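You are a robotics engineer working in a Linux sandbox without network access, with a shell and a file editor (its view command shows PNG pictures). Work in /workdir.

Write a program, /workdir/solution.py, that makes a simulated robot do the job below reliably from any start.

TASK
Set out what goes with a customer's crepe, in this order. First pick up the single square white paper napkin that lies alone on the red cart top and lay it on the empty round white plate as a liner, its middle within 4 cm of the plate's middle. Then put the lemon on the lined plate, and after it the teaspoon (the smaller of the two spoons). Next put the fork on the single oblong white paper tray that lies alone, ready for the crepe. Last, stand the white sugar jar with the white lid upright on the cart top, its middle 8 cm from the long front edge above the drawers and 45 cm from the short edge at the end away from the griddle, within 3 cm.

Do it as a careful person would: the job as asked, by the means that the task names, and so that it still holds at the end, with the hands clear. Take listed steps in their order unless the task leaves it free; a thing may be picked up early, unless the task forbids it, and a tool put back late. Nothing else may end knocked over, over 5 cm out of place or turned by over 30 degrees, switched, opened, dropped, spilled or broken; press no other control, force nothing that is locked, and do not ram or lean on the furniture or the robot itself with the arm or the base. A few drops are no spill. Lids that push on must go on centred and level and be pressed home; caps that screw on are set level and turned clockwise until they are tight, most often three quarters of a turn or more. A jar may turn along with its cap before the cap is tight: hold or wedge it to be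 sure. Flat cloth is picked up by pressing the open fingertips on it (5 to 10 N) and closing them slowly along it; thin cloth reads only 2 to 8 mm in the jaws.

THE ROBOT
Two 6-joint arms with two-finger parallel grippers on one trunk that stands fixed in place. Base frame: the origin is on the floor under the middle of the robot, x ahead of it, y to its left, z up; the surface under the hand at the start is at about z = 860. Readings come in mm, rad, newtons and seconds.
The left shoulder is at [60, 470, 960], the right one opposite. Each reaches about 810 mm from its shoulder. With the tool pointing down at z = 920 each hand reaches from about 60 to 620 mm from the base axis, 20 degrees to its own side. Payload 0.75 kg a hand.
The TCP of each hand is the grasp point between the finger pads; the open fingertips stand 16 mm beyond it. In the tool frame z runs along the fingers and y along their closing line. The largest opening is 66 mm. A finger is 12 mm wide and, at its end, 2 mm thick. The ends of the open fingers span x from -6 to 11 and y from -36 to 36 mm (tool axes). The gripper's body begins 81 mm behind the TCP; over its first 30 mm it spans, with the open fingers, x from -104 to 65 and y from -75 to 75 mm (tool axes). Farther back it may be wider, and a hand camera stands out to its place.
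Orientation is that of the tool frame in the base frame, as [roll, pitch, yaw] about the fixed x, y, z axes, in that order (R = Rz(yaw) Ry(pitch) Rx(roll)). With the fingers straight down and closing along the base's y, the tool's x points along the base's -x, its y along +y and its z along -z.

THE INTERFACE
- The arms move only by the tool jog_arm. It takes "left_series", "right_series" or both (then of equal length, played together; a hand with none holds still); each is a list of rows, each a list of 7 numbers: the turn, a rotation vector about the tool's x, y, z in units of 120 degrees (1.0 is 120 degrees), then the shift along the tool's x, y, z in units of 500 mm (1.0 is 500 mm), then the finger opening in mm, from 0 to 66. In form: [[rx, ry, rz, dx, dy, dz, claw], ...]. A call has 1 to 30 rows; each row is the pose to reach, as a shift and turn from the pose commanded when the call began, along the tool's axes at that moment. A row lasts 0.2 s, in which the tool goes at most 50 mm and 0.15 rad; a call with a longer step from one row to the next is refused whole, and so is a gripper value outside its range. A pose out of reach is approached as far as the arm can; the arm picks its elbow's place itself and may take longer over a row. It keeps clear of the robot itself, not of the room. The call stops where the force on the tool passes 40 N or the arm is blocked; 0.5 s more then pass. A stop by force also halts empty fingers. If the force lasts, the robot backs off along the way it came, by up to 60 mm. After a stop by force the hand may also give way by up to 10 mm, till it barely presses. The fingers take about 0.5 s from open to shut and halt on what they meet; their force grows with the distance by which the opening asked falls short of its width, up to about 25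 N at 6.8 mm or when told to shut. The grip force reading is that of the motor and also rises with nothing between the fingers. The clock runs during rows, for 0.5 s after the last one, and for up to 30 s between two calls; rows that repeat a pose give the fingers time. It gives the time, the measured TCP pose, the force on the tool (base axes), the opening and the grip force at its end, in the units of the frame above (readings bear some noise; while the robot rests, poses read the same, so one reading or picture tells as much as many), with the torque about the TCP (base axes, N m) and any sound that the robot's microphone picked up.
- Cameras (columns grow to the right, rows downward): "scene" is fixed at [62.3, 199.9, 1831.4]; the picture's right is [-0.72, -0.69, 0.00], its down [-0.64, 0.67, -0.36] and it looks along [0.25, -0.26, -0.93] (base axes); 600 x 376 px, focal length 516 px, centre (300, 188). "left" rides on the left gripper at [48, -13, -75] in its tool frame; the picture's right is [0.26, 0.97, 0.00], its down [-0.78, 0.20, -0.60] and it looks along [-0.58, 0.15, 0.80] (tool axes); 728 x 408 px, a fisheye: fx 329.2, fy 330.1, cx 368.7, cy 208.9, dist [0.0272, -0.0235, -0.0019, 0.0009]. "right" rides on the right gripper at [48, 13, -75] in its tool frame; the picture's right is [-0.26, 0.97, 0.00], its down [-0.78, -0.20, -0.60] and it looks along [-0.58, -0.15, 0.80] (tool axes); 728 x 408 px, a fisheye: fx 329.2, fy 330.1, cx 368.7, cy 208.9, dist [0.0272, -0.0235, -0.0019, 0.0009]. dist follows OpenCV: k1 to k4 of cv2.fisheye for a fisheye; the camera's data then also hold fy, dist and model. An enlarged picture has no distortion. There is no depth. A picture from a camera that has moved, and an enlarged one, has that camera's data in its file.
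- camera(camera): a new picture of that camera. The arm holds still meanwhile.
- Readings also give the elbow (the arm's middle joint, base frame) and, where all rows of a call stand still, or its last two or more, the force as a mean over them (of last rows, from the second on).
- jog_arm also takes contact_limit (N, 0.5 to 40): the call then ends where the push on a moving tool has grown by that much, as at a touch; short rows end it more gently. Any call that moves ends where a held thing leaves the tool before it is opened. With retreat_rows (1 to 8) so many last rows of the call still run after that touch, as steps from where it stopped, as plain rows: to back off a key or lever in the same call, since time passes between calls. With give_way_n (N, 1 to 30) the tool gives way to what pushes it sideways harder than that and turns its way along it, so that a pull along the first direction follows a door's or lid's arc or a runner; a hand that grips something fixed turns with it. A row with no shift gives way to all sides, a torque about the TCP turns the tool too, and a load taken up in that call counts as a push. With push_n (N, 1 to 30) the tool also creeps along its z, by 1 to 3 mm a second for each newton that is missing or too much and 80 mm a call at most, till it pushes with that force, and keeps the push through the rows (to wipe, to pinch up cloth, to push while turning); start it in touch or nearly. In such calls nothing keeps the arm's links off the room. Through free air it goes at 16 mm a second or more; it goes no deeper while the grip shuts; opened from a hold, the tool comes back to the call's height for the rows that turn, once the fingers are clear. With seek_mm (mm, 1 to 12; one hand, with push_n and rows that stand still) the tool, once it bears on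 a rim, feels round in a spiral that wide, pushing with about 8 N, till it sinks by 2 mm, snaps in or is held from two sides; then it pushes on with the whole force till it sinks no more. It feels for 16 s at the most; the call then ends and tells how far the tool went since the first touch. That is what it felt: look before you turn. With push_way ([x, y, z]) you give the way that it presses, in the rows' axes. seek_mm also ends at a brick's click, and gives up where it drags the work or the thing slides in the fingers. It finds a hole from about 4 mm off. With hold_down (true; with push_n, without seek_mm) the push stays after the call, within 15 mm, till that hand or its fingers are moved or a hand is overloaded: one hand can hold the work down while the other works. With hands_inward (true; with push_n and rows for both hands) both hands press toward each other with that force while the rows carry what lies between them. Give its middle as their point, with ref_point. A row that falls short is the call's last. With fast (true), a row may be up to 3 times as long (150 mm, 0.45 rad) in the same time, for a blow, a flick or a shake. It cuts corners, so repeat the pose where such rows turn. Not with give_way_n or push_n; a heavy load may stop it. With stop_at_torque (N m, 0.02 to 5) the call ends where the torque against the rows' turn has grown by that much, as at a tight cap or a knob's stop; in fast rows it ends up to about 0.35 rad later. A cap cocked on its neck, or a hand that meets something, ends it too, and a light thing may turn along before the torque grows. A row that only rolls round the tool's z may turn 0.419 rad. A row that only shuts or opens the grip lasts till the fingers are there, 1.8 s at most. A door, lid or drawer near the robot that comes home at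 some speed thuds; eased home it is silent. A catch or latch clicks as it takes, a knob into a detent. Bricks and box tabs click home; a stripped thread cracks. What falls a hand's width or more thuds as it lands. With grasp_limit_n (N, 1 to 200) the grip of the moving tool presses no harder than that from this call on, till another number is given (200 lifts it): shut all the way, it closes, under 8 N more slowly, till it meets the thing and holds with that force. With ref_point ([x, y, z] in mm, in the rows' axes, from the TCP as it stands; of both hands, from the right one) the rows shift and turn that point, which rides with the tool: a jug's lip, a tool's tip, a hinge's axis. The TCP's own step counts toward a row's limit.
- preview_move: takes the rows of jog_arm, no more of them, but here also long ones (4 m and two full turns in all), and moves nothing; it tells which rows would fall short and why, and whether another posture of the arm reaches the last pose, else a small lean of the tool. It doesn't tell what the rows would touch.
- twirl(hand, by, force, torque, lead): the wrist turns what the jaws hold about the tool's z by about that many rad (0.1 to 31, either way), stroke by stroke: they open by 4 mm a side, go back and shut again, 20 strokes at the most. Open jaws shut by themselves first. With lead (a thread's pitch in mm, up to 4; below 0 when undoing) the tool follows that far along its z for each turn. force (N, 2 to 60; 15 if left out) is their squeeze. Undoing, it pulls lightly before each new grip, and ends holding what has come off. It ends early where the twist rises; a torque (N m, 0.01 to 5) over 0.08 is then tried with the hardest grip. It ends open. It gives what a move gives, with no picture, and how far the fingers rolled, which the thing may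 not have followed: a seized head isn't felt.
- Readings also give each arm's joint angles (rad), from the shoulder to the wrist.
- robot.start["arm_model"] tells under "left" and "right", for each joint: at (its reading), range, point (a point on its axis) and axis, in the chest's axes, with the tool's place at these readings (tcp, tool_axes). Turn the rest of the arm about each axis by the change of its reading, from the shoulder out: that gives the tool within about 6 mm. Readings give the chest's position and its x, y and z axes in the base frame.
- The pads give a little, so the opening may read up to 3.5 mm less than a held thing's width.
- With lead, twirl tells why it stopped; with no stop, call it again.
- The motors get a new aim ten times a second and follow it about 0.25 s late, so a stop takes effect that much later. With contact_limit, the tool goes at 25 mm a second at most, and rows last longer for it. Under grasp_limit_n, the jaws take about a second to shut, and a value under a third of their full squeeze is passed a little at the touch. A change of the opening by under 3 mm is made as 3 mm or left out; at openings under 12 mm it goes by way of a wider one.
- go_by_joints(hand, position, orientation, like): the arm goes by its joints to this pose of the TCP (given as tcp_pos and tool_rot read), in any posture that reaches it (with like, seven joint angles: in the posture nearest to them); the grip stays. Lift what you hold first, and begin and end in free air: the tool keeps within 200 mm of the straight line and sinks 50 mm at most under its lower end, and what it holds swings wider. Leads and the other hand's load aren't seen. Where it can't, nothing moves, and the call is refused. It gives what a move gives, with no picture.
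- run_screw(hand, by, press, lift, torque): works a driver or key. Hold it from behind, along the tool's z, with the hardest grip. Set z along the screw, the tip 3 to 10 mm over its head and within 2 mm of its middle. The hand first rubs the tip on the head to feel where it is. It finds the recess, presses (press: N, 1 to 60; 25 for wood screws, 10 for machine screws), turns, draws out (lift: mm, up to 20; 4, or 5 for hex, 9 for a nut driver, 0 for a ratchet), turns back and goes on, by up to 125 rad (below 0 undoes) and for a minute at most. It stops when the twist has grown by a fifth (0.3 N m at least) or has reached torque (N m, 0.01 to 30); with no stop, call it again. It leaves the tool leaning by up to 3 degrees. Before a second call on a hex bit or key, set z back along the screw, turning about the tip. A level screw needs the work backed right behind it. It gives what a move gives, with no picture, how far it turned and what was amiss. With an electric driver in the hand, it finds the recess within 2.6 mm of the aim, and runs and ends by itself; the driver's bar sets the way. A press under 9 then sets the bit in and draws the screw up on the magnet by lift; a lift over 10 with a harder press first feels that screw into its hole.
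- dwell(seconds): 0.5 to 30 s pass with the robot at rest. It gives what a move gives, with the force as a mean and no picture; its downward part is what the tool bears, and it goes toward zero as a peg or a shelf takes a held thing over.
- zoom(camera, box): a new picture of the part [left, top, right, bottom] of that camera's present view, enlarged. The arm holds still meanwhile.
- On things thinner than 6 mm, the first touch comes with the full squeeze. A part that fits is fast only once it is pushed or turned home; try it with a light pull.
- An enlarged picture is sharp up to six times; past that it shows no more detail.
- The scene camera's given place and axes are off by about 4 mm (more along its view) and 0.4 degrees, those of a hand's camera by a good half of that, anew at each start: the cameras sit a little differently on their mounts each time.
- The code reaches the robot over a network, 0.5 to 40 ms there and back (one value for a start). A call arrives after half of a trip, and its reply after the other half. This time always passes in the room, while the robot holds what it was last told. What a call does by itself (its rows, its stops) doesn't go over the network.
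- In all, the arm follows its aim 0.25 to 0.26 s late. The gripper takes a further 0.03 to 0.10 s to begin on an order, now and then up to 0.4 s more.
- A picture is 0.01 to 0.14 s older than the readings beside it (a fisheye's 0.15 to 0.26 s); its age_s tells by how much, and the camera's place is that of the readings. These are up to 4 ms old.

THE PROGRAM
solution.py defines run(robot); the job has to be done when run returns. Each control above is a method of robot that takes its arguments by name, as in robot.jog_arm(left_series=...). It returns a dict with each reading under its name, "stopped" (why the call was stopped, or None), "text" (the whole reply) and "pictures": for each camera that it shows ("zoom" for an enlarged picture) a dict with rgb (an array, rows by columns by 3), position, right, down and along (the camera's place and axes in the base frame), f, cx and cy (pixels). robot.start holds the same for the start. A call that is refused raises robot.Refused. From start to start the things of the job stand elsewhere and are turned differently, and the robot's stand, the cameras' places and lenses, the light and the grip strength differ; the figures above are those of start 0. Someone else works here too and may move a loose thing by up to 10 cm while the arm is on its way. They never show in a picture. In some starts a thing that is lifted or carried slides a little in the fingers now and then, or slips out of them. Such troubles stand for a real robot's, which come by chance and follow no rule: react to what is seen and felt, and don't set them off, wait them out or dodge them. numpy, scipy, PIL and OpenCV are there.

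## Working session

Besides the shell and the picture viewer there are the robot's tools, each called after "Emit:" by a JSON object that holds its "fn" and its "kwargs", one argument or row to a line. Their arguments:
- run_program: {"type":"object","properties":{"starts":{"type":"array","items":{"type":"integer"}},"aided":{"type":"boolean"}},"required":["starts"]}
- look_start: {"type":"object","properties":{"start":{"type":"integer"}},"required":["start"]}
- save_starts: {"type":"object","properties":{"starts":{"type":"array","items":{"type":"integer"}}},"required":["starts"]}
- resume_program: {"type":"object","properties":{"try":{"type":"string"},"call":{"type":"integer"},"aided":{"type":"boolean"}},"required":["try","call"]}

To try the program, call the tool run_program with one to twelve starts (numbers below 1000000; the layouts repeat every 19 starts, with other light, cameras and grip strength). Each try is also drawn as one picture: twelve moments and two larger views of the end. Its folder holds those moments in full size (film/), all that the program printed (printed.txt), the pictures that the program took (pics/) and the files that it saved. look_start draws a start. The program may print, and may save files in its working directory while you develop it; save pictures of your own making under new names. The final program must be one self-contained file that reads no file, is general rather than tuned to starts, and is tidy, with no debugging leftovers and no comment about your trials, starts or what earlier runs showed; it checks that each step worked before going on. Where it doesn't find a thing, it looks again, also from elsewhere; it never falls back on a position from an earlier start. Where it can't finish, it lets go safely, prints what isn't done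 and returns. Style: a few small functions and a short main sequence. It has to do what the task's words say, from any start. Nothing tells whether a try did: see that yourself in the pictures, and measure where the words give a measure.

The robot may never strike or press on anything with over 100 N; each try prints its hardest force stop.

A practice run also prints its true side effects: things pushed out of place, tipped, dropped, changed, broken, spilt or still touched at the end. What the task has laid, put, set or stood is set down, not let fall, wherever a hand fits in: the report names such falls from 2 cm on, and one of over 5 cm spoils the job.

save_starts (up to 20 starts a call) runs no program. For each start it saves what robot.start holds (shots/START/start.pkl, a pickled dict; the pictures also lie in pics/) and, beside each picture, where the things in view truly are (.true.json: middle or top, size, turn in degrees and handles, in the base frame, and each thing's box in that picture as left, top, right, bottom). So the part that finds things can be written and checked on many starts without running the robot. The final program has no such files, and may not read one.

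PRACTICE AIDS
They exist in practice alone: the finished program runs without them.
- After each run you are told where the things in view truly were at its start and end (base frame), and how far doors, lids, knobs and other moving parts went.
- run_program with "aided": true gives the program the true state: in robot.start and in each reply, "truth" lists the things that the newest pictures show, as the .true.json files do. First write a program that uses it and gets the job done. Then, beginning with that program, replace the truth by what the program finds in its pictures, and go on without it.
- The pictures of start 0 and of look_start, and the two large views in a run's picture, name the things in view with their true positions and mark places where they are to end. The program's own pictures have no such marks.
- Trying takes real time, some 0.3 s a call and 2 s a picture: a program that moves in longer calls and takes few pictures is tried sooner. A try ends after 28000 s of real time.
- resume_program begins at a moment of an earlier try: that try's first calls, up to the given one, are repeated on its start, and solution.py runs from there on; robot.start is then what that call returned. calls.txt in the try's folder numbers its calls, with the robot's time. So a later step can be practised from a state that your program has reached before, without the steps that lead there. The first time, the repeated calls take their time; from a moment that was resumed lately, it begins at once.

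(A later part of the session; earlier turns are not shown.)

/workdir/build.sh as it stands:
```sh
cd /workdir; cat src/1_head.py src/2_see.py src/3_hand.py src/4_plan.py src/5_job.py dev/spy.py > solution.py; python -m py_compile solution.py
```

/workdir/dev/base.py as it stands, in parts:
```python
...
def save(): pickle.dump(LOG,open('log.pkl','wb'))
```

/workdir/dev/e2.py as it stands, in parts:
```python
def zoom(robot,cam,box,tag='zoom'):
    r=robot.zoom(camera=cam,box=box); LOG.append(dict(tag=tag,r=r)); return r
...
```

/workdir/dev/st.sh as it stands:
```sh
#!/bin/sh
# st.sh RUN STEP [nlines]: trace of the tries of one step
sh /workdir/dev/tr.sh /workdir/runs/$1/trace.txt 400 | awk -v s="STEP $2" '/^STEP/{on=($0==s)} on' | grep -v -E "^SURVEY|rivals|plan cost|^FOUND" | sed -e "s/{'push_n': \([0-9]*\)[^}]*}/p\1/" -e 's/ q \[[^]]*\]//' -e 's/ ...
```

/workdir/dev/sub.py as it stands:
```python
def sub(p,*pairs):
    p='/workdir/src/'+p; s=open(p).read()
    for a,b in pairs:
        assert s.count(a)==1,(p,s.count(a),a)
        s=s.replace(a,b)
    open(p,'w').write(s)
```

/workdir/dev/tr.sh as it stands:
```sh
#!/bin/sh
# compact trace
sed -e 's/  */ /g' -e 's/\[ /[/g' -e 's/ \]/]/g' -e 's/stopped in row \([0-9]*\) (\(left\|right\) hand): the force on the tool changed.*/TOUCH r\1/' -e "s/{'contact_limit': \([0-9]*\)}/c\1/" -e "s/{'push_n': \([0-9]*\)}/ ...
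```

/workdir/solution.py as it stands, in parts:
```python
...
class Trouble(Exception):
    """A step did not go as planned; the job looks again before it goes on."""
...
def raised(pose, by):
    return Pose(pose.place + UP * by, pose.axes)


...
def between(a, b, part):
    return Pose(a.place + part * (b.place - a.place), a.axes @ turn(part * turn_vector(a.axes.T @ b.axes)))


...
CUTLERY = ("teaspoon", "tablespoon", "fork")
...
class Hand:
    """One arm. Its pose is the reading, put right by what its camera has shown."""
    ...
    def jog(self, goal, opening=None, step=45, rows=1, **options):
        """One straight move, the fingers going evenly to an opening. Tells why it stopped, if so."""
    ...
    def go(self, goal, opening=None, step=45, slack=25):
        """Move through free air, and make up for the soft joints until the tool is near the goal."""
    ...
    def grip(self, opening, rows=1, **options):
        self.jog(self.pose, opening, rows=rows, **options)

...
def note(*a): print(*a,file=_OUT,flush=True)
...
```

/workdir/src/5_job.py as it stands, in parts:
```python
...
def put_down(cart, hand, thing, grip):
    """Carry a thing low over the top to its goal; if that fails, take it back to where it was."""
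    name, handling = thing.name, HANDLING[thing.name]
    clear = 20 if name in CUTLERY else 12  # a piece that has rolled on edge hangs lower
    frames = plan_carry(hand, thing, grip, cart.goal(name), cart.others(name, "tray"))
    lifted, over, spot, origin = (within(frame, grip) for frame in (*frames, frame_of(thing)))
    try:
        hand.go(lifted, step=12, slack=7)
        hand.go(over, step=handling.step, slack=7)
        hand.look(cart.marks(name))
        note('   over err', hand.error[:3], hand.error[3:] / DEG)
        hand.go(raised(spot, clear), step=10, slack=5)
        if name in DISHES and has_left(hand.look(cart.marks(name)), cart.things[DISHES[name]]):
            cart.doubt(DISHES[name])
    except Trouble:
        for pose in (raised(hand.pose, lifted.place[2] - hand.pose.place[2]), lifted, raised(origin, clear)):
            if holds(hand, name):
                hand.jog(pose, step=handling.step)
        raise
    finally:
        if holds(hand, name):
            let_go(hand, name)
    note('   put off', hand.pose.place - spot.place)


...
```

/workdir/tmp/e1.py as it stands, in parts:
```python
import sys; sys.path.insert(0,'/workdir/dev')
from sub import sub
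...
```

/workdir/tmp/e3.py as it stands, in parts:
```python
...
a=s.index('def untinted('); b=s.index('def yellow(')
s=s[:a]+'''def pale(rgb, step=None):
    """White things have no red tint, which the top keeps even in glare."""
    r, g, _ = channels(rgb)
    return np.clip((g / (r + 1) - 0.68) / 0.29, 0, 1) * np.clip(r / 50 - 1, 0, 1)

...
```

Emit:
{"fn": "run_program", "kwargs": {
  "starts": [200,201,202,203,204,205,206,207,208,209,210,211],
  "aided": true
}}

```text
start 200: the program ran to its end; ended at 271 s after 151 calls; force stops 0; side effects: none; picture: runs/024_start200/film.png
truly, at the start (base frame, mm): paper napkin middle [290.0, 230.0, 860.0], its own corners [[227.0, 288.0, 860.0], [232.0, 167.0, 860.0], [353.0, 172.0, 860.0], [348.0, 293.0, 860.0]], 100% lying open; side plate middle [480.0, 210.0, 870.0], turned -90.0 degrees; lemon middle [443.0, -58.0, 888.0], turned 165.0 degrees; teaspoon middle [608.0, -5.0, 867.0], turned -30.0 degrees; fork middle [370.0, 0.0, 871.0], turned -90.0 degrees; paper tray middle [270.0, 0.0, 864.0], turned 0.0 degrees; sugar jar middle [450.0, -150.0, 928.0], turned -90.0 degrees; cart front strip top [320.0, 490.0, 860.0], turned -90.0 degrees; white sugar lid middle [450.0, -150.0, 994.0], turned -90.0 degrees
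truly, at the end (base frame, mm): paper napkin middle [483.0, 209.0, 871.0], its own corners [[419.0, 251.0, 866.0], [431.0, 155.0, 866.0], [546.0, 167.0, 874.0], [532.0, 260.0, 869.0]], 85% lying open; side plate middle [480.0, 210.0, 870.0], turned -90.0 degrees; lemon middle [483.0, 236.0, 895.0], turned -177.0 degrees; teaspoon middle [480.0, 173.0, 876.0], turned 2.0 degrees; fork middle [271.0, 1.0, 874.0], turned -89.0 degrees; paper tray middle [270.0, 0.0, 864.0], turned 0.0 degrees; sugar jar middle [276.0, -204.0, 928.0], turned -91.0 degrees; cart front strip top [320.0, 490.0, 860.0], turned -90.0 degrees; white sugar lid middle [276.0, -204.0, 994.0], turned -91.0 degrees

start 201: the program ran to its end; ended at 266 s after 150 calls; force stops 0; side effects: none; picture: runs/024_start201/film.png
truly, at the start (base frame, mm): paper napkin middle [290.0, 280.0, 860.0], its own corners [[227.0, 338.0, 860.0], [232.0, 217.0, 860.0], [353.0, 222.0, 860.0], [348.0, 343.0, 860.0]], 100% lying open; side plate middle [480.0, 260.0, 870.0], turned -90.0 degrees; lemon middle [441.0, 38.0, 888.0], turned -115.0 degrees; teaspoon middle [553.0, 77.0, 867.0], turned 117.0 degrees; fork middle [370.0, 50.0, 871.0], turned -90.0 degrees; paper tray middle [270.0, 50.0, 864.0], turned 0.0 degrees; sugar jar middle [450.0, -100.0, 928.0], turned -90.0 degrees; cart front strip top [320.0, 540.0, 860.0], turned -90.0 degrees; white sugar lid middle [450.0, -100.0, 994.0], turned -90.0 degrees; crepe middle [620.0, -250.0, 866.0], its own corners [[534.0, -164.0, 866.0], [533.0, -337.0, 866.0], [707.0, -337.0, 866.0], [695.0, -149.0, 866.0]], 100% lying open; crepe platter middle [620.0, -250.0, 869.0], turned -90.0 degrees
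truly, at the end (base frame, mm): paper napkin middle [479.0, 261.0, 871.0], its own corners [[423.0, 314.0, 872.0], [419.0, 219.0, 866.0], [537.0, 212.0, 871.0], [534.0, 298.0, 866.0]], 80% lying open; side plate middle [480.0, 260.0, 870.0], turned -90.0 degrees; lemon middle [485.0, 284.0, 895.0], turned -178.0 degrees; teaspoon middle [480.0, 221.0, 876.0], turned -175.0 degrees; fork middle [267.0, 51.0, 874.0], turned -89.0 degrees; paper tray middle [270.0, 50.0, 864.0], turned 0.0 degrees; sugar jar middle [284.0, -151.0, 928.0], turned -91.0 degrees; cart front strip top [320.0, 540.0, 860.0], turned -90.0 degrees; white sugar lid middle [284.0, -151.0, 994.0], turned -91.0 degrees

start 202: the program ran to its end; ended at 291 s after 166 calls; force stops 0; side effects: none; picture: runs/024_start202/film.png
truly, at the start (base frame, mm): paper napkin middle [290.0, 280.0, 860.0], its own corners [[227.0, 338.0, 860.0], [232.0, 217.0, 860.0], [353.0, 222.0, 860.0], [348.0, 343.0, 860.0]], 100% lying open; side plate middle [480.0, 260.0, 870.0], turned -90.0 degrees; lemon middle [439.0, 86.0, 888.0], turned 4.0 degrees; teaspoon middle [560.0, 88.0, 867.0], turned -37.0 degrees; fork middle [370.0, 50.0, 871.0], turned -90.0 degrees; paper tray middle [270.0, 50.0, 864.0], turned 0.0 degrees; sugar jar middle [450.0, -100.0, 928.0], turned -90.0 degrees; cart front strip top [320.0, 540.0, 860.0], turned -90.0 degrees; white sugar lid middle [450.0, -100.0, 994.0], turned -90.0 degrees; crepe griddle plug middle [510.0, 543.0, 978.0], turned -180.0 degrees; steel ladle tray middle [715.0, 297.0, 868.0], turned -89.0 degrees; oil dish middle [680.0, 540.0, 875.0], turned -90.0 degrees; crepe griddle cord middle [511.0, 694.0, 875.0]; crepe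 middle [620.0, -250.0, 866.0], its own corners [[534.0, -164.0, 866.0], [533.0, -337.0, 866.0], [707.0, -337.0, 866.0], [695.0, -149.0, 866.0]], 100% lying open; crepe platter middle [620.0, -250.0, 869.0], turned -90.0 degrees
truly, at the end (base frame, mm): paper napkin middle [478.0, 258.0, 870.0], its own corners [[419.0, 300.0, 866.0], [423.0, 208.0, 872.0], [538.0, 215.0, 866.0], [531.0, 311.0, 867.0]], 83% lying open; side plate middle [480.0, 260.0, 870.0], turned -90.0 degrees; lemon middle [482.0, 285.0, 895.0], turned 4.0 degrees; teaspoon middle [474.0, 222.0, 876.0], turned -4.0 degrees; fork middle [268.0, 53.0, 874.0], turned -91.0 degrees; paper tray middle [270.0, 51.0, 864.0], turned 0.0 degrees; sugar jar middle [278.0, -154.0, 928.0], turned -90.0 degrees; cart front strip top [320.0, 540.0, 860.0], turned -90.0 degrees; white sugar lid middle [278.0, -154.0, 994.0], turned -90.0 degrees
the fork is not where it was

start 203: the program ran to its end; ended at 284 s after 154 calls; force stops 0; side effects: none; picture: runs/024_start203/film.png
truly, at the start (base frame, mm): paper napkin middle [290.0, 280.0, 860.0], its own corners [[227.0, 338.0, 860.0], [232.0, 217.0, 860.0], [353.0, 222.0, 860.0], [348.0, 343.0, 860.0]], 100% lying open; side plate middle [480.0, 260.0, 870.0], turned -90.0 degrees; lemon middle [434.0, 4.0, 888.0], turned 79.0 degrees; teaspoon middle [565.0, 77.0, 867.0], turned 112.0 degrees; fork middle [370.0, 50.0, 871.0], turned -90.0 degrees; paper tray middle [270.0, 50.0, 864.0], turned 0.0 degrees; sugar jar middle [450.0, -100.0, 928.0], turned -90.0 degrees; cart front strip top [320.0, 540.0, 860.0], turned -90.0 degrees; white sugar lid middle [450.0, -100.0, 994.0], turned -90.0 degrees; steel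 ladle tray middle [715.0, 297.0, 868.0], turned -89.0 degrees; crepe middle [620.0, -250.0, 866.0], its own corners [[534.0, -164.0, 866.0], [533.0, -337.0, 866.0], [707.0, -337.0, 866.0], [695.0, -149.0, 866.0]], 100% lying open; crepe platter middle [620.0, -250.0, 869.0], turned -90.0 degrees
truly, at the end (base frame, mm): paper napkin middle [475.0, 261.0, 870.0], its own corners [[422.0, 304.0, 866.0], [425.0, 212.0, 866.0], [535.0, 211.0, 870.0], [526.0, 312.0, 866.0]], 83% lying open; side plate middle [480.0, 260.0, 870.0], turned -90.0 degrees; lemon middle [469.0, 285.0, 895.0], turned 10.0 degrees; teaspoon middle [495.0, 222.0, 876.0], turned -158.0 degrees; fork middle [268.0, 48.0, 874.0], turned -88.0 degrees; paper tray middle [270.0, 51.0, 864.0], turned 0.0 degrees; sugar jar middle [285.0, -150.0, 928.0], turned -91.0 degrees; cart front strip top [320.0, 540.0, 860.0], turned -90.0 degrees; white sugar lid middle [285.0, -150.0, 994.0], turned -91.0 degrees

start 204: the program ran to its end; ended at 266 s after 150 calls; force stops 0; side effects: none; picture: runs/024_start204/film.png
truly, at the start (base frame, mm): paper napkin middle [340.0, 330.0, 860.0], its own corners [[278.0, 388.0, 860.0], [282.0, 267.0, 860.0], [403.0, 272.0, 860.0], [398.0, 392.0, 860.0]], 100% lying open; side plate middle [530.0, 310.0, 870.0], turned -90.0 degrees; lemon middle [489.0, 60.0, 888.0], turned 177.0 degrees; teaspoon middle [586.0, 137.0, 867.0], turned 15.0 degrees; fork middle [420.0, 100.0, 871.0], turned -90.0 degrees; paper tray middle [320.0, 100.0, 864.0], turned 0.0 degrees; sugar jar middle [500.0, -50.0, 928.0], turned -90.0 degrees; cart front strip top [370.0, 590.0, 860.0], turned -90.0 degrees; white sugar lid middle [500.0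, -50.0, 994.0], turned -90.0 degrees
truly, at the end (base frame, mm): paper napkin middle [532.0, 308.0, 871.0], its own corners [[475.0, 362.0, 875.0], [481.0, 262.0, 866.0], [593.0, 264.0, 873.0], [594.0, 352.0, 871.0]], 83% lying open; side plate middle [530.0, 310.0, 870.0], turned -90.0 degrees; lemon middle [538.0, 335.0, 895.0], turned 178.0 degrees; teaspoon middle [522.0, 275.0, 876.0], turned -5.0 degrees; fork middle [322.0, 103.0, 874.0], turned -89.0 degrees; paper tray middle [320.0, 101.0, 864.0], turned 0.0 degrees; sugar jar middle [332.0, -94.0, 928.0], turned -90.0 degrees; cart front strip top [370.0, 590.0, 860.0], turned -90.0 degrees; white sugar lid middle [332.0, -94.0, 994.0], turned -90.0 degrees

start 205: the program ran to its end; ended at 262 s after 145 calls; force stops 0; side effects: none; picture: runs/024_start205/film.png
truly, at the start (base frame, mm): paper napkin middle [290.0, 230.0, 860.0], its own corners [[227.0, 288.0, 860.0], [232.0, 167.0, 860.0], [353.0, 172.0, 860.0], [348.0, 293.0, 860.0]], 100% lying open; side plate middle [480.0, 210.0, 870.0], turned -90.0 degrees; lemon middle [448.0, -37.0, 888.0], turned -176.0 degrees; teaspoon middle [575.0, 7.0, 867.0], turned -42.0 degrees; fork middle [370.0, 0.0, 871.0], turned -90.0 degrees; paper tray middle [270.0, 0.0, 864.0], turned 0.0 degrees; sugar jar middle [450.0, -150.0, 928.0], turned -90.0 degrees; cart front strip top [320.0, 490.0, 860.0], turned -90.0 degrees; white sugar lid middle [450.0, -150.0, 994.0], turned -90.0 degrees; crepe middle [620.0, -300.0, 866.0], its own corners [[534.0, -214.0, 866.0], [533.0, -387.0, 866.0], [707.0, -387.0, 866.0], [695.0, -199.0, 866.0]], 100% lying open; crepe platter middle [620.0, -300.0, 869.0], turned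 -90.0 degrees
truly, at the end (base frame, mm): paper napkin middle [480.0, 209.0, 870.0], its own corners [[424.0, 257.0, 866.0], [428.0, 158.0, 866.0], [541.0, 165.0, 873.0], [530.0, 258.0, 869.0]], 82% lying open; side plate middle [480.0, 210.0, 870.0], turned -90.0 degrees; lemon middle [488.0, 234.0, 895.0], turned 173.0 degrees; teaspoon middle [476.0, 172.0, 876.0], turned 1.0 degrees; fork middle [268.0, 0.0, 874.0], turned -89.0 degrees; paper tray middle [270.0, 0.0, 864.0], turned 0.0 degrees; sugar jar middle [283.0, -198.0, 928.0], turned -91.0 degrees; cart front strip top [320.0, 490.0, 860.0], turned -90.0 degrees; white sugar lid middle [283.0, -198.0, 994.0], turned -91.0 degrees

start 206: the program ran to its end; ended at 263 s after 146 calls; force stops 0; side effects: none; picture: runs/024_start206/film.png
truly, at the start (base frame, mm): paper napkin middle [290.0, 280.0, 860.0], its own corners [[227.0, 338.0, 860.0], [232.0, 217.0, 860.0], [353.0, 222.0, 860.0], [348.0, 343.0, 860.0]], 100% lying open; side plate middle [480.0, 260.0, 870.0], turned -90.0 degrees; lemon middle [447.0, 47.0, 888.0], turned 132.0 degrees; teaspoon middle [664.0, 69.0, 867.0], turned -3.0 degrees; fork middle [370.0, 50.0, 871.0], turned -90.0 degrees; paper tray middle [270.0, 50.0, 864.0], turned 0.0 degrees; sugar jar middle [450.0, -100.0, 928.0], turned -90.0 degrees; cart front strip top [320.0, 540.0, 860.0], turned -90.0 degrees; white sugar lid middle [450.0, -100.0, 994.0], turned -90.0 degrees; crepe griddle plug middle [510.0, 543.0, 978.0], turned 180.0 degrees; crepe middle [620.0, -250.0, 866.0], its own corners [[534.0, -164.0, 866.0], [533.0, -337.0, 866.0], [707.0, -337.0, 866.0], [695.0, -149.0, 866.0]], 100% lying open; crepe platter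 middle [620.0, -250.0, 869.0], turned -90.0 degrees
truly, at the end (base frame, mm): paper napkin middle [476.0, 257.0, 871.0], its own corners [[422.0, 311.0, 872.0], [414.0, 217.0, 872.0], [529.0, 205.0, 877.0], [535.0, 297.0, 873.0]], 81% lying open; side plate middle [480.0, 260.0, 870.0], turned -90.0 degrees; lemon middle [486.0, 290.0, 895.0], turned -179.0 degrees; teaspoon middle [489.0, 226.0, 876.0], turned 23.0 degrees; fork middle [268.0, 50.0, 874.0], turned -89.0 degrees; paper tray middle [270.0, 50.0, 864.0], turned 0.0 degrees; sugar jar middle [274.0, -147.0, 928.0], turned -90.0 degrees; cart front strip top [320.0, 540.0, 860.0], turned -90.0 degrees; white sugar lid middle [274.0, -147.0, 994.0], turned -90.0 degrees

start 207: the program ran to its end; ended at 294 s after 164 calls; force stops 1, the hardest at 40 N; side effects: none; picture: runs/024_start207/film.png
truly, at the start (base frame, mm): paper napkin middle [340.0, 330.0, 860.0], its own corners [[277.0, 388.0, 860.0], [282.0, 267.0, 860.0], [403.0, 272.0, 860.0], [398.0, 393.0, 860.0]], 100% lying open; side plate middle [530.0, 310.0, 870.0], turned -90.0 degrees; lemon middle [500.0, 85.0, 888.0], turned 159.0 degrees; teaspoon middle [649.0, 110.0, 867.0], turned 176.0 degrees; fork middle [420.0, 100.0, 871.0], turned -90.0 degrees; paper tray middle [320.0, 100.0, 864.0], turned 0.0 degrees; sugar jar middle [500.0, -50.0, 928.0], turned -90.0 degrees; cart front strip top [370.0, 590.0, 860.0], turned -90.0 degrees; white sugar lid middle [500.0, -50.0, 994.0], turned -90.0 degrees; crepe griddle plug middle [560.0, 593.0, 978.0], turned -180.0 degrees
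truly, at the end (base frame, mm): paper napkin middle [531.0, 304.0, 870.0], its own corners [[472.0, 354.0, 866.0], [480.0, 261.0, 869.0], [589.0, 252.0, 874.0], [585.0, 349.0, 868.0]], 85% lying open; side plate middle [530.0, 310.0, 870.0], turned -90.0 degrees; lemon middle [535.0, 336.0, 895.0], turned -179.0 degrees; teaspoon middle [533.0, 273.0, 876.0], turned -166.0 degrees; fork middle [319.0, 101.0, 874.0], turned -89.0 degrees; paper tray middle [320.0, 101.0, 864.0], turned 0.0 degrees; sugar jar middle [330.0, -99.0, 928.0], turned -90.0 degrees; cart front strip top [370.0, 590.0, 860.0], turned -90.0 degrees; white sugar lid middle [330.0, -99.0, 994.0], turned -90.0 degrees
the teaspoon is not where it was

start 208: the program ran to its end; ended at 263 s after 148 calls; force stops 0; side effects: none; picture: runs/024_start208/film.png
truly, at the start (base frame, mm): paper napkin middle [290.0, 330.0, 860.0], its own corners [[228.0, 388.0, 860.0], [232.0, 267.0, 860.0], [353.0, 272.0, 860.0], [348.0, 393.0, 860.0]], 100% lying open; side plate middle [480.0, 310.0, 870.0], turned -90.0 degrees; lemon middle [448.0, 133.0, 888.0], turned 39.0 degrees; teaspoon middle [584.0, 73.0, 867.0], turned 170.0 degrees; fork middle [370.0, 100.0, 871.0], turned -90.0 degrees; paper tray middle [270.0, 100.0, 864.0], turned 0.0 degrees; sugar jar middle [450.0, -50.0, 928.0], turned -90.0 degrees; cart front strip top [320.0, 590.0, 860.0], turned -90.0 degrees; white sugar lid middle [450.0, -50.0, 994.0], turned -90.0 degrees; crepe griddle plug middle [510.0, 593.0, 978.0], turned 180.0 degrees; crepe middle [620.0, -200.0, 866.0], its own corners [[534.0, -114.0, 866.0], [533.0, -287.0, 866.0], [707.0, -287.0, 866.0], [695.0, -99.0, 866.0]],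 100% lying open; crepe platter middle [620.0, -200.0, 869.0], turned -90.0 degrees
truly, at the end (base frame, mm): paper napkin middle [480.0, 306.0, 871.0], its own corners [[419.0, 356.0, 871.0], [423.0, 258.0, 873.0], [539.0, 257.0, 872.0], [531.0, 349.0, 866.0]], 84% lying open; side plate middle [480.0, 310.0, 870.0], turned -90.0 degrees; lemon middle [480.0, 340.0, 895.0], turned -2.0 degrees; teaspoon middle [491.0, 272.0, 876.0], turned -173.0 degrees; fork middle [266.0, 103.0, 874.0], turned -89.0 degrees; paper tray middle [270.0, 101.0, 864.0], turned 0.0 degrees; sugar jar middle [276.0, -97.0, 928.0], turned -90.0 degrees; cart front strip top [320.0, 590.0, 860.0], turned -90.0 degrees; white sugar lid middle [276.0, -97.0, 994.0], turned -90.0 degrees

start 209: the program ran to its end; ended at 268 s after 145 calls; force stops 0; side effects: none; picture: runs/024_start209/film.png
truly, at the start (base frame, mm): paper napkin middle [290.0, 230.0, 860.0], its own corners [[227.0, 288.0, 860.0], [232.0, 167.0, 860.0], [353.0, 172.0, 860.0], [348.0, 293.0, 860.0]], 100% lying open; side plate middle [480.0, 210.0, 870.0], turned -90.0 degrees; lemon middle [432.0, -5.0, 888.0], turned -95.0 degrees; teaspoon middle [554.0, 20.0, 867.0], turned -67.0 degrees; fork middle [370.0, 0.0, 871.0], turned -90.0 degrees; paper tray middle [270.0, 0.0, 864.0], turned 0.0 degrees; sugar jar middle [450.0, -150.0, 928.0], turned -90.0 degrees; cart front strip top [320.0, 490.0, 860.0], turned -90.0 degrees; white sugar lid middle [450.0, -150.0, 994.0], turned -90.0 degrees; crepe griddle plug middle [510.0, 493.0, 978.0], turned -180.0 degrees; crepe middle [620.0, -300.0, 866.0], its own corners [[534.0, -214.0, 866.0], [533.0, -387.0, 866.0],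 [707.0, -387.0, 866.0], [695.0, -199.0, 866.0]], 100% lying open; crepe platter middle [620.0, -300.0, 869.0], turned -90.0 degrees
truly, at the end (base frame, mm): paper napkin middle [481.0, 213.0, 870.0], its own corners [[424.0, 264.0, 872.0], [421.0, 166.0, 866.0], [539.0, 162.0, 872.0], [535.0, 259.0, 876.0]], 83% lying open; side plate middle [480.0, 210.0, 870.0], turned -90.0 degrees; lemon middle [476.0, 239.0, 895.0], turned -168.0 degrees; teaspoon middle [489.0, 170.0, 877.0], turned 6.0 degrees; fork middle [273.0, -1.0, 874.0], turned -89.0 degrees; paper tray middle [270.0, 0.0, 864.0], turned 0.0 degrees; sugar jar middle [286.0, -199.0, 928.0], turned -91.0 degrees; cart front strip top [320.0, 490.0, 860.0], turned -90.0 degrees; white sugar lid middle [286.0, -199.0, 994.0], turned -91.0 degrees

start 210: the program ran to its end; ended at 268 s after 149 calls; force stops 0; side effects: none; picture: runs/024_start210/film.png
truly, at the start (base frame, mm): paper napkin middle [290.0, 280.0, 860.0], its own corners [[227.0, 338.0, 860.0], [232.0, 217.0, 860.0], [353.0, 222.0, 860.0], [348.0, 343.0, 860.0]], 100% lying open; side plate middle [480.0, 260.0, 870.0], turned -90.0 degrees; lemon middle [448.0, 78.0, 888.0], turned 45.0 degrees; teaspoon middle [584.0, 43.0, 867.0], turned 164.0 degrees; fork middle [370.0, 50.0, 871.0], turned -90.0 degrees; paper tray middle [270.0, 50.0, 864.0], turned 0.0 degrees; sugar jar middle [450.0, -100.0, 928.0], turned -90.0 degrees; cart front strip top [320.0, 540.0, 860.0], turned -90.0 degrees; white sugar lid middle [450.0, -100.0, 994.0], turned -90.0 degrees; crepe middle [620.0, -250.0, 866.0], its own corners [[534.0, -164.0, 866.0], [533.0, -337.0, 866.0], [707.0, -337.0, 866.0],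 [695.0, -149.0, 866.0]], 100% lying open; crepe platter middle [620.0, -250.0, 869.0], turned -90.0 degrees; crepe griddle plug middle [510.0, 543.0, 978.0], turned -180.0 degrees
truly, at the end (base frame, mm): paper napkin middle [484.0, 255.0, 869.0], its own corners [[422.0, 304.0, 866.0], [427.0, 203.0, 875.0], [545.0, 207.0, 874.0], [536.0, 303.0, 866.0]], 87% lying open; side plate middle [480.0, 260.0, 870.0], turned -90.0 degrees; lemon middle [478.0, 288.0, 895.0], turned 5.0 degrees; teaspoon middle [491.0, 225.0, 876.0], turned -169.0 degrees; fork middle [270.0, 50.0, 874.0], turned -88.0 degrees; paper tray middle [270.0, 52.0, 864.0], turned 0.0 degrees; sugar jar middle [275.0, -143.0, 928.0], turned -90.0 degrees; cart front strip top [320.0, 540.0, 860.0], turned -90.0 degrees; white sugar lid middle [275.0, -143.0, 994.0], turned -90.0 degrees

start 211: the program ran to its end; ended at 260 s after 145 calls; force stops 0; side effects: none; picture: runs/024_start211/film.png
truly, at the start (base frame, mm): paper napkin middle [290.0, 280.0, 860.0], its own corners [[227.0, 338.0, 860.0], [232.0, 217.0, 860.0], [353.0, 222.0, 860.0], [348.0, 343.0, 860.0]], 100% lying open; side plate middle [480.0, 260.0, 870.0], turned -90.0 degrees; lemon middle [439.0, 98.0, 888.0], turned -102.0 degrees; teaspoon middle [558.0, 70.0, 867.0], turned 138.0 degrees; fork middle [370.0, 50.0, 871.0], turned -90.0 degrees; paper tray middle [270.0, 50.0, 864.0], turned 0.0 degrees; sugar jar middle [450.0, -100.0, 928.0], turned -90.0 degrees; cart front strip top [320.0, 540.0, 860.0], turned -90.0 degrees; white sugar lid middle [450.0, -100.0, 994.0], turned -90.0 degrees; crepe griddle plug middle [510.0, 543.0, 978.0], turned 180.0 degrees; crepe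 middle [620.0, -250.0, 866.0], its own corners [[534.0, -164.0, 866.0], [533.0, -337.0, 866.0], [707.0, -337.0, 866.0], [695.0, -149.0, 866.0]], 100% lying open; crepe platter middle [620.0, -250.0, 869.0], turned -90.0 degrees
truly, at the end (base frame, mm): paper napkin middle [481.0, 258.0, 870.0], its own corners [[423.0, 308.0, 871.0], [427.0, 212.0, 866.0], [541.0, 208.0, 873.0], [539.0, 307.0, 871.0]], 85% lying open; side plate middle [480.0, 260.0, 870.0], turned -90.0 degrees; lemon middle [486.0, 287.0, 895.0], turned -173.0 degrees; teaspoon middle [479.0, 224.0, 876.0], turned 178.0 degrees; fork middle [270.0, 48.0, 874.0], turned -89.0 degrees; paper tray middle [270.0, 51.0, 864.0], turned 0.0 degrees; sugar jar middle [286.0, -144.0, 928.0], turned -89.0 degrees; cart front strip top [320.0, 540.0, 860.0], turned -90.0 degrees; white sugar lid middle [286.0, -144.0, 994.0], turned -89.0 degrees
```

```bash
cd /workdir; cat dev/nap.py; grep -n -B6 -A6 "stopped in" runs/024_start207/trace.txt | sed -e 's/{.push_n.: \([0-9]*\)[^}]*}/p\1/' | cut -c1-200 | head -40; ls runs/024_start207/pics | tail -3
```

```text
"""nap.py RUNPREFIX: napkin offset from plate and % open at each scene picture"""
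import pickle,sys,glob,numpy as np
for run in sorted(glob.glob(f'/workdir/runs/{sys.argv[1]}_*')):
    st,L=pickle.load(open(run+'/log.pkl','rb')); out=[];last=None
    for i,(n,k,r) in enumerate(L,1):
        if n=='camera' and k['camera']=='scene' and i>8:
            T={t['name']:t for t in r['truth']}
            if 'paper napkin' in T:
                t=T['paper napkin']; d=np.array(t['centre'])-T['side plate']['centre']; o=[v for v in t.values() if isinstance(v,float) and v<=1.0][-1]
                v='%.0f,%.0f %.0f%%'%(d[0],d[1],o*100)
                if v!=last: out.append(f'{i}: {v}')
                last=v
    print(run.split('/')[-1],' | '.join(out))
131-   closer teaspoon [636.5  54.  868. ] [ 1.5 -1.   0. ] 0 0.66 0.41 err [ 5.2  9.2 -0.7] [0.2 2.4 1.6]
132-80 155.6 l jog [603.2  46.3 909. ] F [-17.5  17.    0.5] w 27.8 0.1 q [ 54 -39  40  64]  
133-81 156.9 l jog [618.2  49.3 885.5] F [-18.5  17.6   1.6] w 27.8 0.1 q [ 51 -38  38  63]  
134-82 camera {'camera': 'left'} 
135-   closer teaspoon [635.5  54.9 868. ] [0. 1. 0.] 1 0.47 0.22 err [ 3.7 10.1 -4.9] [-1.6  1.2  2.4]
136-83 159.4 l jog [620.5  47.8 883.8] F [-7.   3.4  9.3] w 27.8 0.2 q [ 51 -39  37  64] p5 
137:84 160.2 l jog [620.6  48.1 883.3] F [-2.2  3.7 -0.7] w 16.7 0.1 q [ 51 -39  37  64]  ['stops so far: 1, the hardest at 40 N', 'stopped in row 1 (left hand): the force on the tool passed its limit
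138-85 162.5 l jog [622.8  45.7 882.8] F [-1.   0.7  9.3] w 14.0 0.5 q [ 52 -42  35  67] p5 ['stops so far: 1, the hardest at 40 N']
139-86 163.6 l jog [623.1  45.9 882.4] F [-12.7  12.5   6.4] w 5.1 32.7 q [ 52 -42  35  67]  ['stops so far: 1, the hardest at 40 N']
140-   grasp off [ 4.6 -0.   8.8]
141-   plan cost 2.51
142-87 166.9 l jog [604.   63.  889.1] F [ 20.2 -19.4  -3.8] w 5.1 33.3 q [ 55 -34  41  57]  ['stops so far: 1, the hardest at 40 N']
143-88 168.4 l jog [605.5  65.1 927.4] F [ 15.  -13.5  -5.1] w 5.1 32.7 q [ 55 -35  42  57]  ['stops so far: 1, the hardest at 40 N']
192_scene.png
193_zoom.json
193_zoom.png
```

View /workdir/runs/024_start201/film.png

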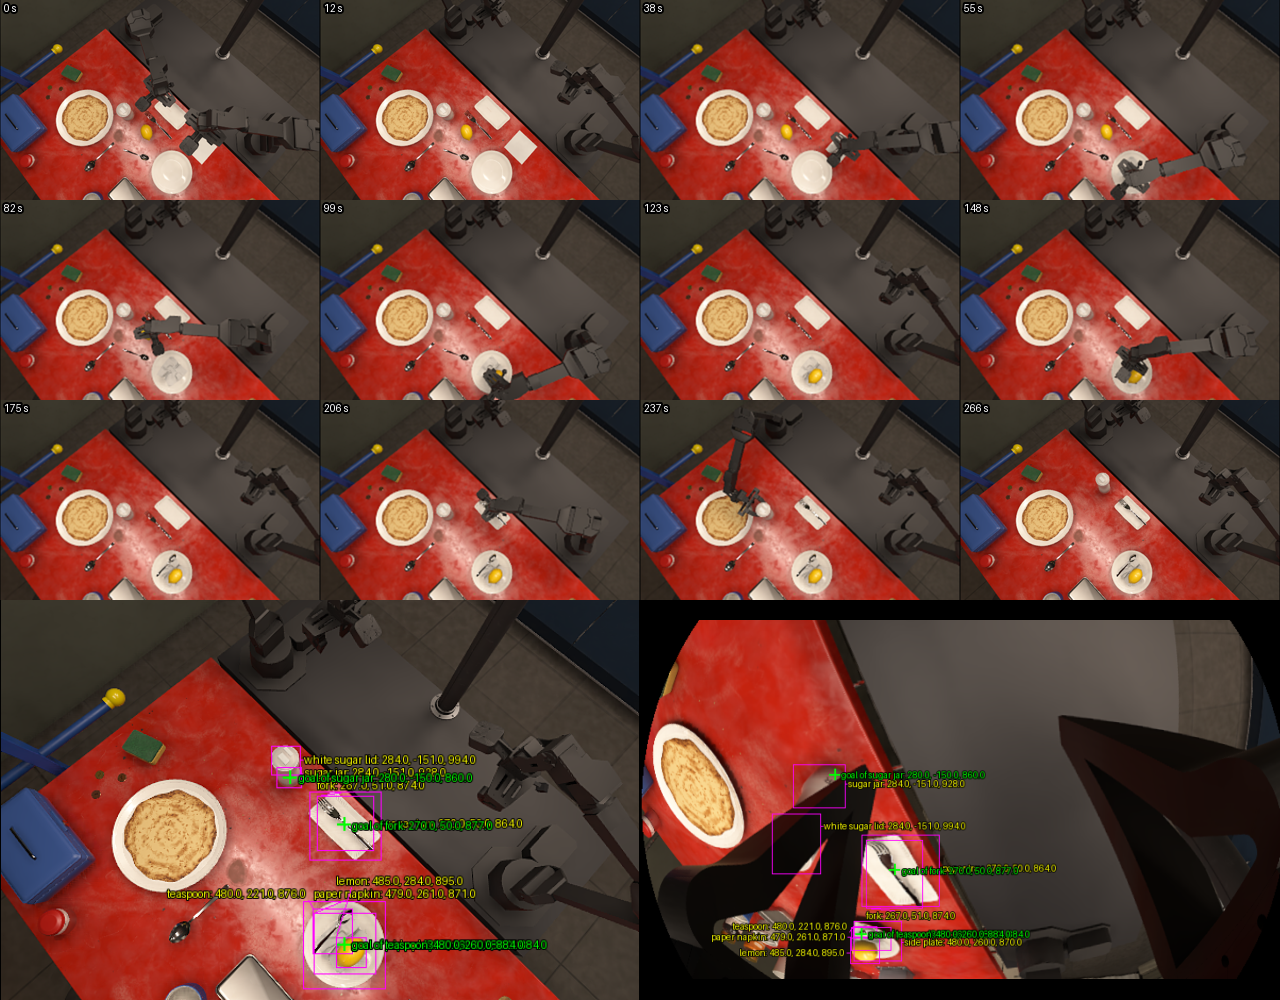

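```bash
cd /workdir; python dev/nap.py 024; python - <<'E'
import glob
from PIL import Image
ims=[Image.open(sorted(glob.glob(f'runs/024_start{s}/pics/*zoom.png'))[-1]) for s in (200,201,204,206,209,210)]
W=Image.new('RGB',(1260,760))
for i,im in enumerate(ims):
    w,h=im.size; im=im.crop(((w-h*1.1)/2,0,(w+h*1.1)/2,h)).resize((420,380)); W.paste(im,(i%3*420,i//3*380))
W.save('tmp/a.png')
E
sh dev/st.sh 024_start201 napkin
```

```text
024_start200 31: 2,-2 83% | 57: 2,-1 84% | 87: 3,-1 85%
024_start201 31: 0,0 81% | 63: 0,-1 82% | 92: -1,1 80%
024_start202 30: -1,-2 83% | 58: -1,-3 83% | 87: -2,-2 83%
024_start203 31: 0,1 85% | 63: -5,1 83%
024_start204 30: 2,-4 88% | 61: 2,-4 87% | 90: 2,-2 83%
024_start205 31: 0,-2 85% | 59: -1,-2 84% | 87: 0,-1 82%
024_start206 31: 0,-7 89% | 57: 0,-6 89% | 86: -4,-3 81%
024_start207 31: 1,-6 86% | 102: 1,-6 85%
024_start208 31: 0,-4 84% | 60: 0,-4 85% | 89: 0,-4 84%
024_start209 30: 2,4 85% | 58: 3,3 83% | 87: 1,3 83%
024_start210 30: 4,-5 88% | 91: 4,-5 87%
024_start211 30: 2,-3 85% | 86: 1,-2 85%
STEP napkin
8 26.1 l [286.2 281. 1057.9] F [-10.9 7.8 -7.6] w 66.0 0.0 
 high err [4.2 4.2 -2.2] [2.5 -1.6 2.1]
10 27.6 l [289.2 273.9 983.8] F [0.6 -2.8 7.8] w 66.0 0.0 
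11 28.5 l [285.1 275.6 975.3] F [2.4 0. 8.1] w 66.0 0.2 
 closer napkin [289. 280. 860.] [0. 0. 0.] 0 0.64 0.22 err [4.1 3.7 -1.8] [2.6 -1.3 1.6]
13 30.2 l [284.1 274.8 915.9] F [3. -0.5 7.6] w 30.3 0.0 
14 31.5 l [284.7 275. 884.7] F [1.2 -2.6 7.7] w 30.3 0.0 
15 33.8 l [286.4 274.3 878.3] F [4.2 -5.1 9.] w 29.6 0.0 p7 
 bare napkin 0.000
17 37.9 l [287. 275.3 878.1] F [2.6 0.4 16.6] w 1.7 33.3 p7 
 grasp off [1.2 -3.4 2.1]
18 40.2 l [281.5 281.3 948.3] F [1. 0.2 -10.7] w 1.7 33.0 
19 41.3 l [287.2 279.3 961.6] F [0.3 0. -10.7] w 1.7 33.5 
20 43.6 l [477.9 255.9 976.4] F [-19.2 7.2 -6.1] w 1.7 32.5 
21 44.5 l [479.2 257. 965.2] F [-14. 6. -4.8] w 1.7 33.4 
 over err [2.9 2.6 -2.8] [2.3 -0.7 1.8]
23 46.8 l [481. 257. 899.7] F [4.2 -1.7 6.4] w 1.7 33.2 
 bare plate 0.000
25 49.2 l [482.6 256.5 883.9] F [6.6 -2.4 15.] w 1.7 32.9 p7 
26 52.5 l [483.5 256.9 884.3] F [5.4 -1.4 10.9] w 33.0 0.1 p7 
 put off [5. -0.4 0.2]
27 54.1 l [475.6 260.1 893.3] F [-2.4 1.5 -8.7] w 33.7 0.1 
28 55.4 l [476.1 260.2 951.6] F [-1.8 0.8 -9.9] w 33.7 0.1 
29 56.9 l [434.3 278.8 1060.8] F [-1.6 1. -10.1] w 33.7 0.1 
30 60.0 l [34.1 231.9 1119.3] F [3. 9.2 -11.4] w 63.9 0.1 
 creased [141.6 132.2] area 14342.0 shade 0.890
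```

View /workdir/tmp/a.png

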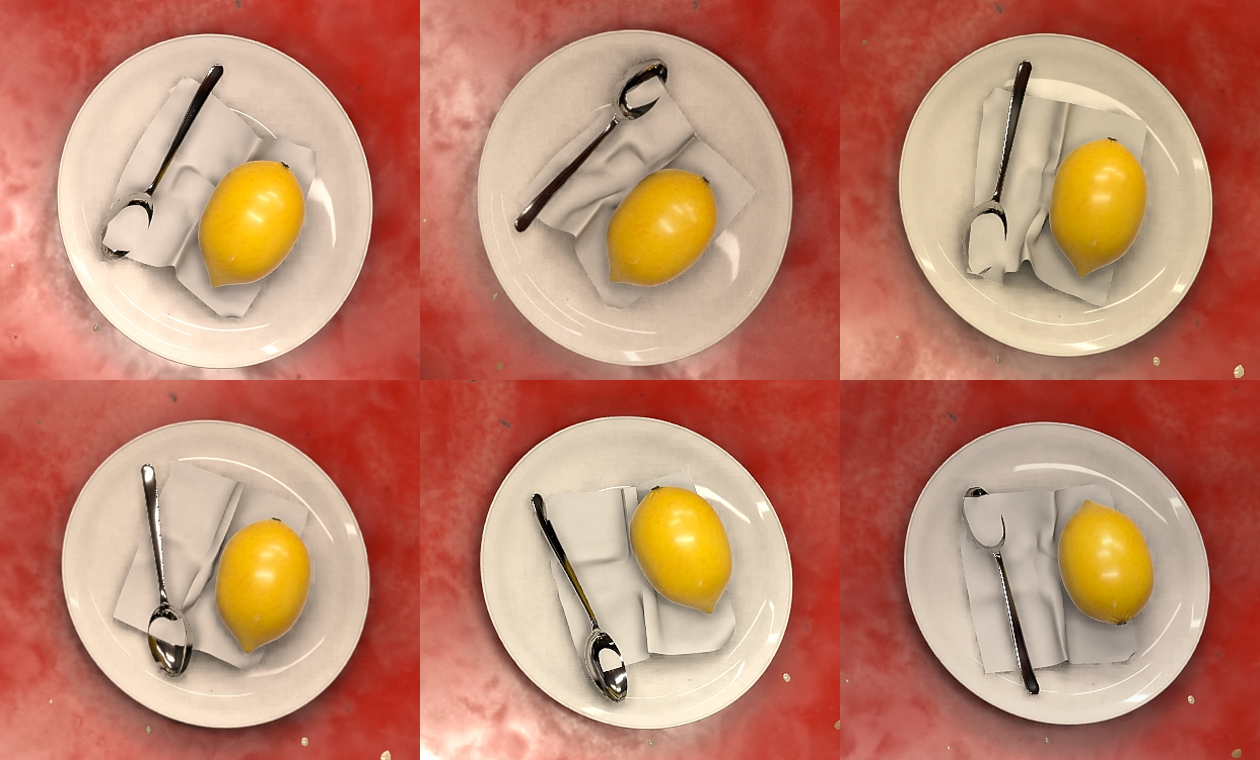

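```bash
cd /workdir; cat > tmp/nap2.py <<'E'
import pickle,glob,numpy as np,os
for run in sorted(glob.glob('/workdir/runs/0[01]*')):
    if not os.path.exists(run+'/log.pkl'): continue
    st,L=pickle.load(open(run+'/log.pkl','rb')); out=[]; last=None
    for i,(n,k,r) in enumerate(L[:60],1):
        if n=='jog_arm' and k.get('push_n') and 'left_series' in k: out.append('p%g>%g'%(k['push_n'],k['left_series'][-1][-1]))
        for t in r.get('truth',[]) if r.get('pictures') else []:
            if t['name']=='paper napkin' and n=='camera' and k['camera']=='scene':
                o=[v for v in t.values() if isinstance(v,float) and v<=1.0]
                if o and o[-1]!=last: out.append('%.0f%%'%(100*o[-1])); last=o[-1]
    if len(out)>2 and run[14:17]<'013': print(run[14:],*out[:14])
E
python tmp/nap2.py
```

```text
Traceback (most recent call last):
  File "/workdir/tmp/nap2.py", line 4, in <module>
    st,L=pickle.load(open(run+'/log.pkl','rb')); out=[]; last=None
    ^^^^
ValueError: too many values to unpack (expected 2)
```

```bash
cd /workdir; sed -i "s/st,L=pickle.load(open(run+'\/log.pkl','rb')); out=\[\]; last=None/X=pickle.load(open(run+'\/log.pkl','rb')); L=X[1] if len(X)==2 else X; out=[]; last=None/" tmp/nap2.py; python tmp/nap2.py 2>&1 | cut -c1-150
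```

```text
Traceback (most recent call last):
  File "/workdir/tmp/nap2.py", line 5, in <module>
    for i,(n,k,r) in enumerate(L[:60],1):
          ^^^^^^^
ValueError: not enough values to unpack (expected 3, got 2)
```

```bash
cd /workdir; sed -i "s/^    for i,(n,k,r) in enumerate(L\[:60\],1):/    if len(L[0])!=3: continue\n&/" tmp/nap2.py; python tmp/nap2.py 2>&1 | cut -c1-150; ls runs | head -30 | tr '\n' ' '
```

```text
005_start15 p7>66 p7>0 p7>0 p7>66
005_start3 p7>36 p7>0 p7>0 p7>42
005_start7 p7>50 p7>0 p7>0 p7>56
009_start0 100% p7>42 p7>0 p7>0 p7>48 89% p2>0 87%
009_start5 100% p7>42 p7>0 p7>0 p7>48 83% p2>0 82%
010_start1 100% p7>26 p7>0 p7>0 p7>32 p4>20 p4>44 p4>30 p4>60
010_start2 100% p7>26 p7>0 p7>0 p7>42 p7>20 p7>44 p7>30 p7>60
010_start3 100% p7>34 p7>0 p7>0 p7>40 p7>20 p7>44 p7>30 p7>60
010_start4 100% p7>34 p7>0 p7>0 p7>50 p4>20 p4>44 p4>30 p4>60
010_start6 100% p7>42 p7>0 p7>0 p7>58 p7>20 p7>44 p7>30 p7>60
010_start8 100% p7>50 p7>0 p7>0 p7>60 p4>20 p4>44 p4>30 p4>60
011_start10 100% p7>32 p7>0 p7>0 p7>42 81% p2>0 80%
011_start17 100% p7>32 p7>0 p7>0 p7>42 94% p7>32 p7>0 p7>0 p7>42 79%
011_start4 100% p7>32 p7>0 p7>0 p7>42 78% p2>0 80%
011_start5 100% p7>32 p7>0 p7>0 p7>42 87% p2>0
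011_start8 100% p7>32 p7>0 p7>0 p7>42 88% p2>0 87%
011_start9 100% p7>32 p7>0 p7>0 p7>42 85% p2>0
012_start1 100% p7>28 p7>0 p7>0 p7>31 88% p5>0
012_start16 100% p7>28 p7>0 p7>0 p7>31 87% p5>0 83%
012_start2 100% p7>28 p7>0 p7>0 p7>31 86% p5>0
012_start3 100% p7>28 p7>0 p7>0 p7>31 85% p5>0 86%
012_start6 100% p7>28 p7>0 p7>0 p7>31 85% p5>0 72%
012_start7 100% p7>28 p7>0 p7>0 p7>31 83% p5>0 67%
002_start0 003_start0 003_start19 004_start2 005_start15 005_start3 005_start7 007_start1 007_start11 007_start17 007_start4 007_start5 007_start7 008_start0 009_start0 009_start5 010_start1 010_start2 010_start3 010_start4 010_start6 010_start8 011_start10 011_start17 011_start4 011_start5 011_start8 011_start9 012_start1 012_start16 
```

```bash
cd /workdir; cat > tmp/e2.py <<'E'
import sys; sys.path.insert(0,'/workdir/dev')
from sub import sub
sub('5_job.py',
('''    try:
        hand.go(lifted, step=12, slack=7)
''','''    try:
        if name in CUTLERY:  # straight up first, which takes the press off the fingertips
            hand.go(raised(origin, 30), step=12, slack=40)
        hand.go(lifted, step=12, slack=7)
'''))
E
python tmp/e2.py
cat > dev/fault.py <<'E'

# ---- development only: let a carried thing go on purpose, to test the recovery ----
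_FAULTS={'napkin','lemon','jar'}; _now=[None]
_put=put_down; _go=Hand.go
def put_down(cart,hand,thing,grip):
    _now[0]=[thing.name,0]
    try: _put(cart,hand,thing,grip)
    finally: _now[0]=None
def _faulty(self,goal,opening=None,step=45,slack=25):
    if _now[0]:
        _now[0][1]+=1; name,k=_now[0]
        if name in _FAULTS and k==(3 if name in CUTLERY else 2):
            _FAULTS.remove(name)
            part=np.random.default_rng(int(abs(self.robot.start['left_tcp_pos'][0])*10)+len(name)).uniform(0,1)
            note('FAULT',name,'%.2f'%part); print('FAULT',name,'%.2f'%part)
            self.jog(between(self.pose,goal,part),step=step); self.grip(66 if name in('lemon','jar') else 25,4)
            if name=='napkin': self.jog(raised(self.pose,20)); self.grip(0)
            raise Trouble('injected')
    return _go(self,goal,opening,step,slack)
Hand.go=_faulty
E
sh build.sh; cat dev/fault.py >> solution.py
```

```text
(no output)
```

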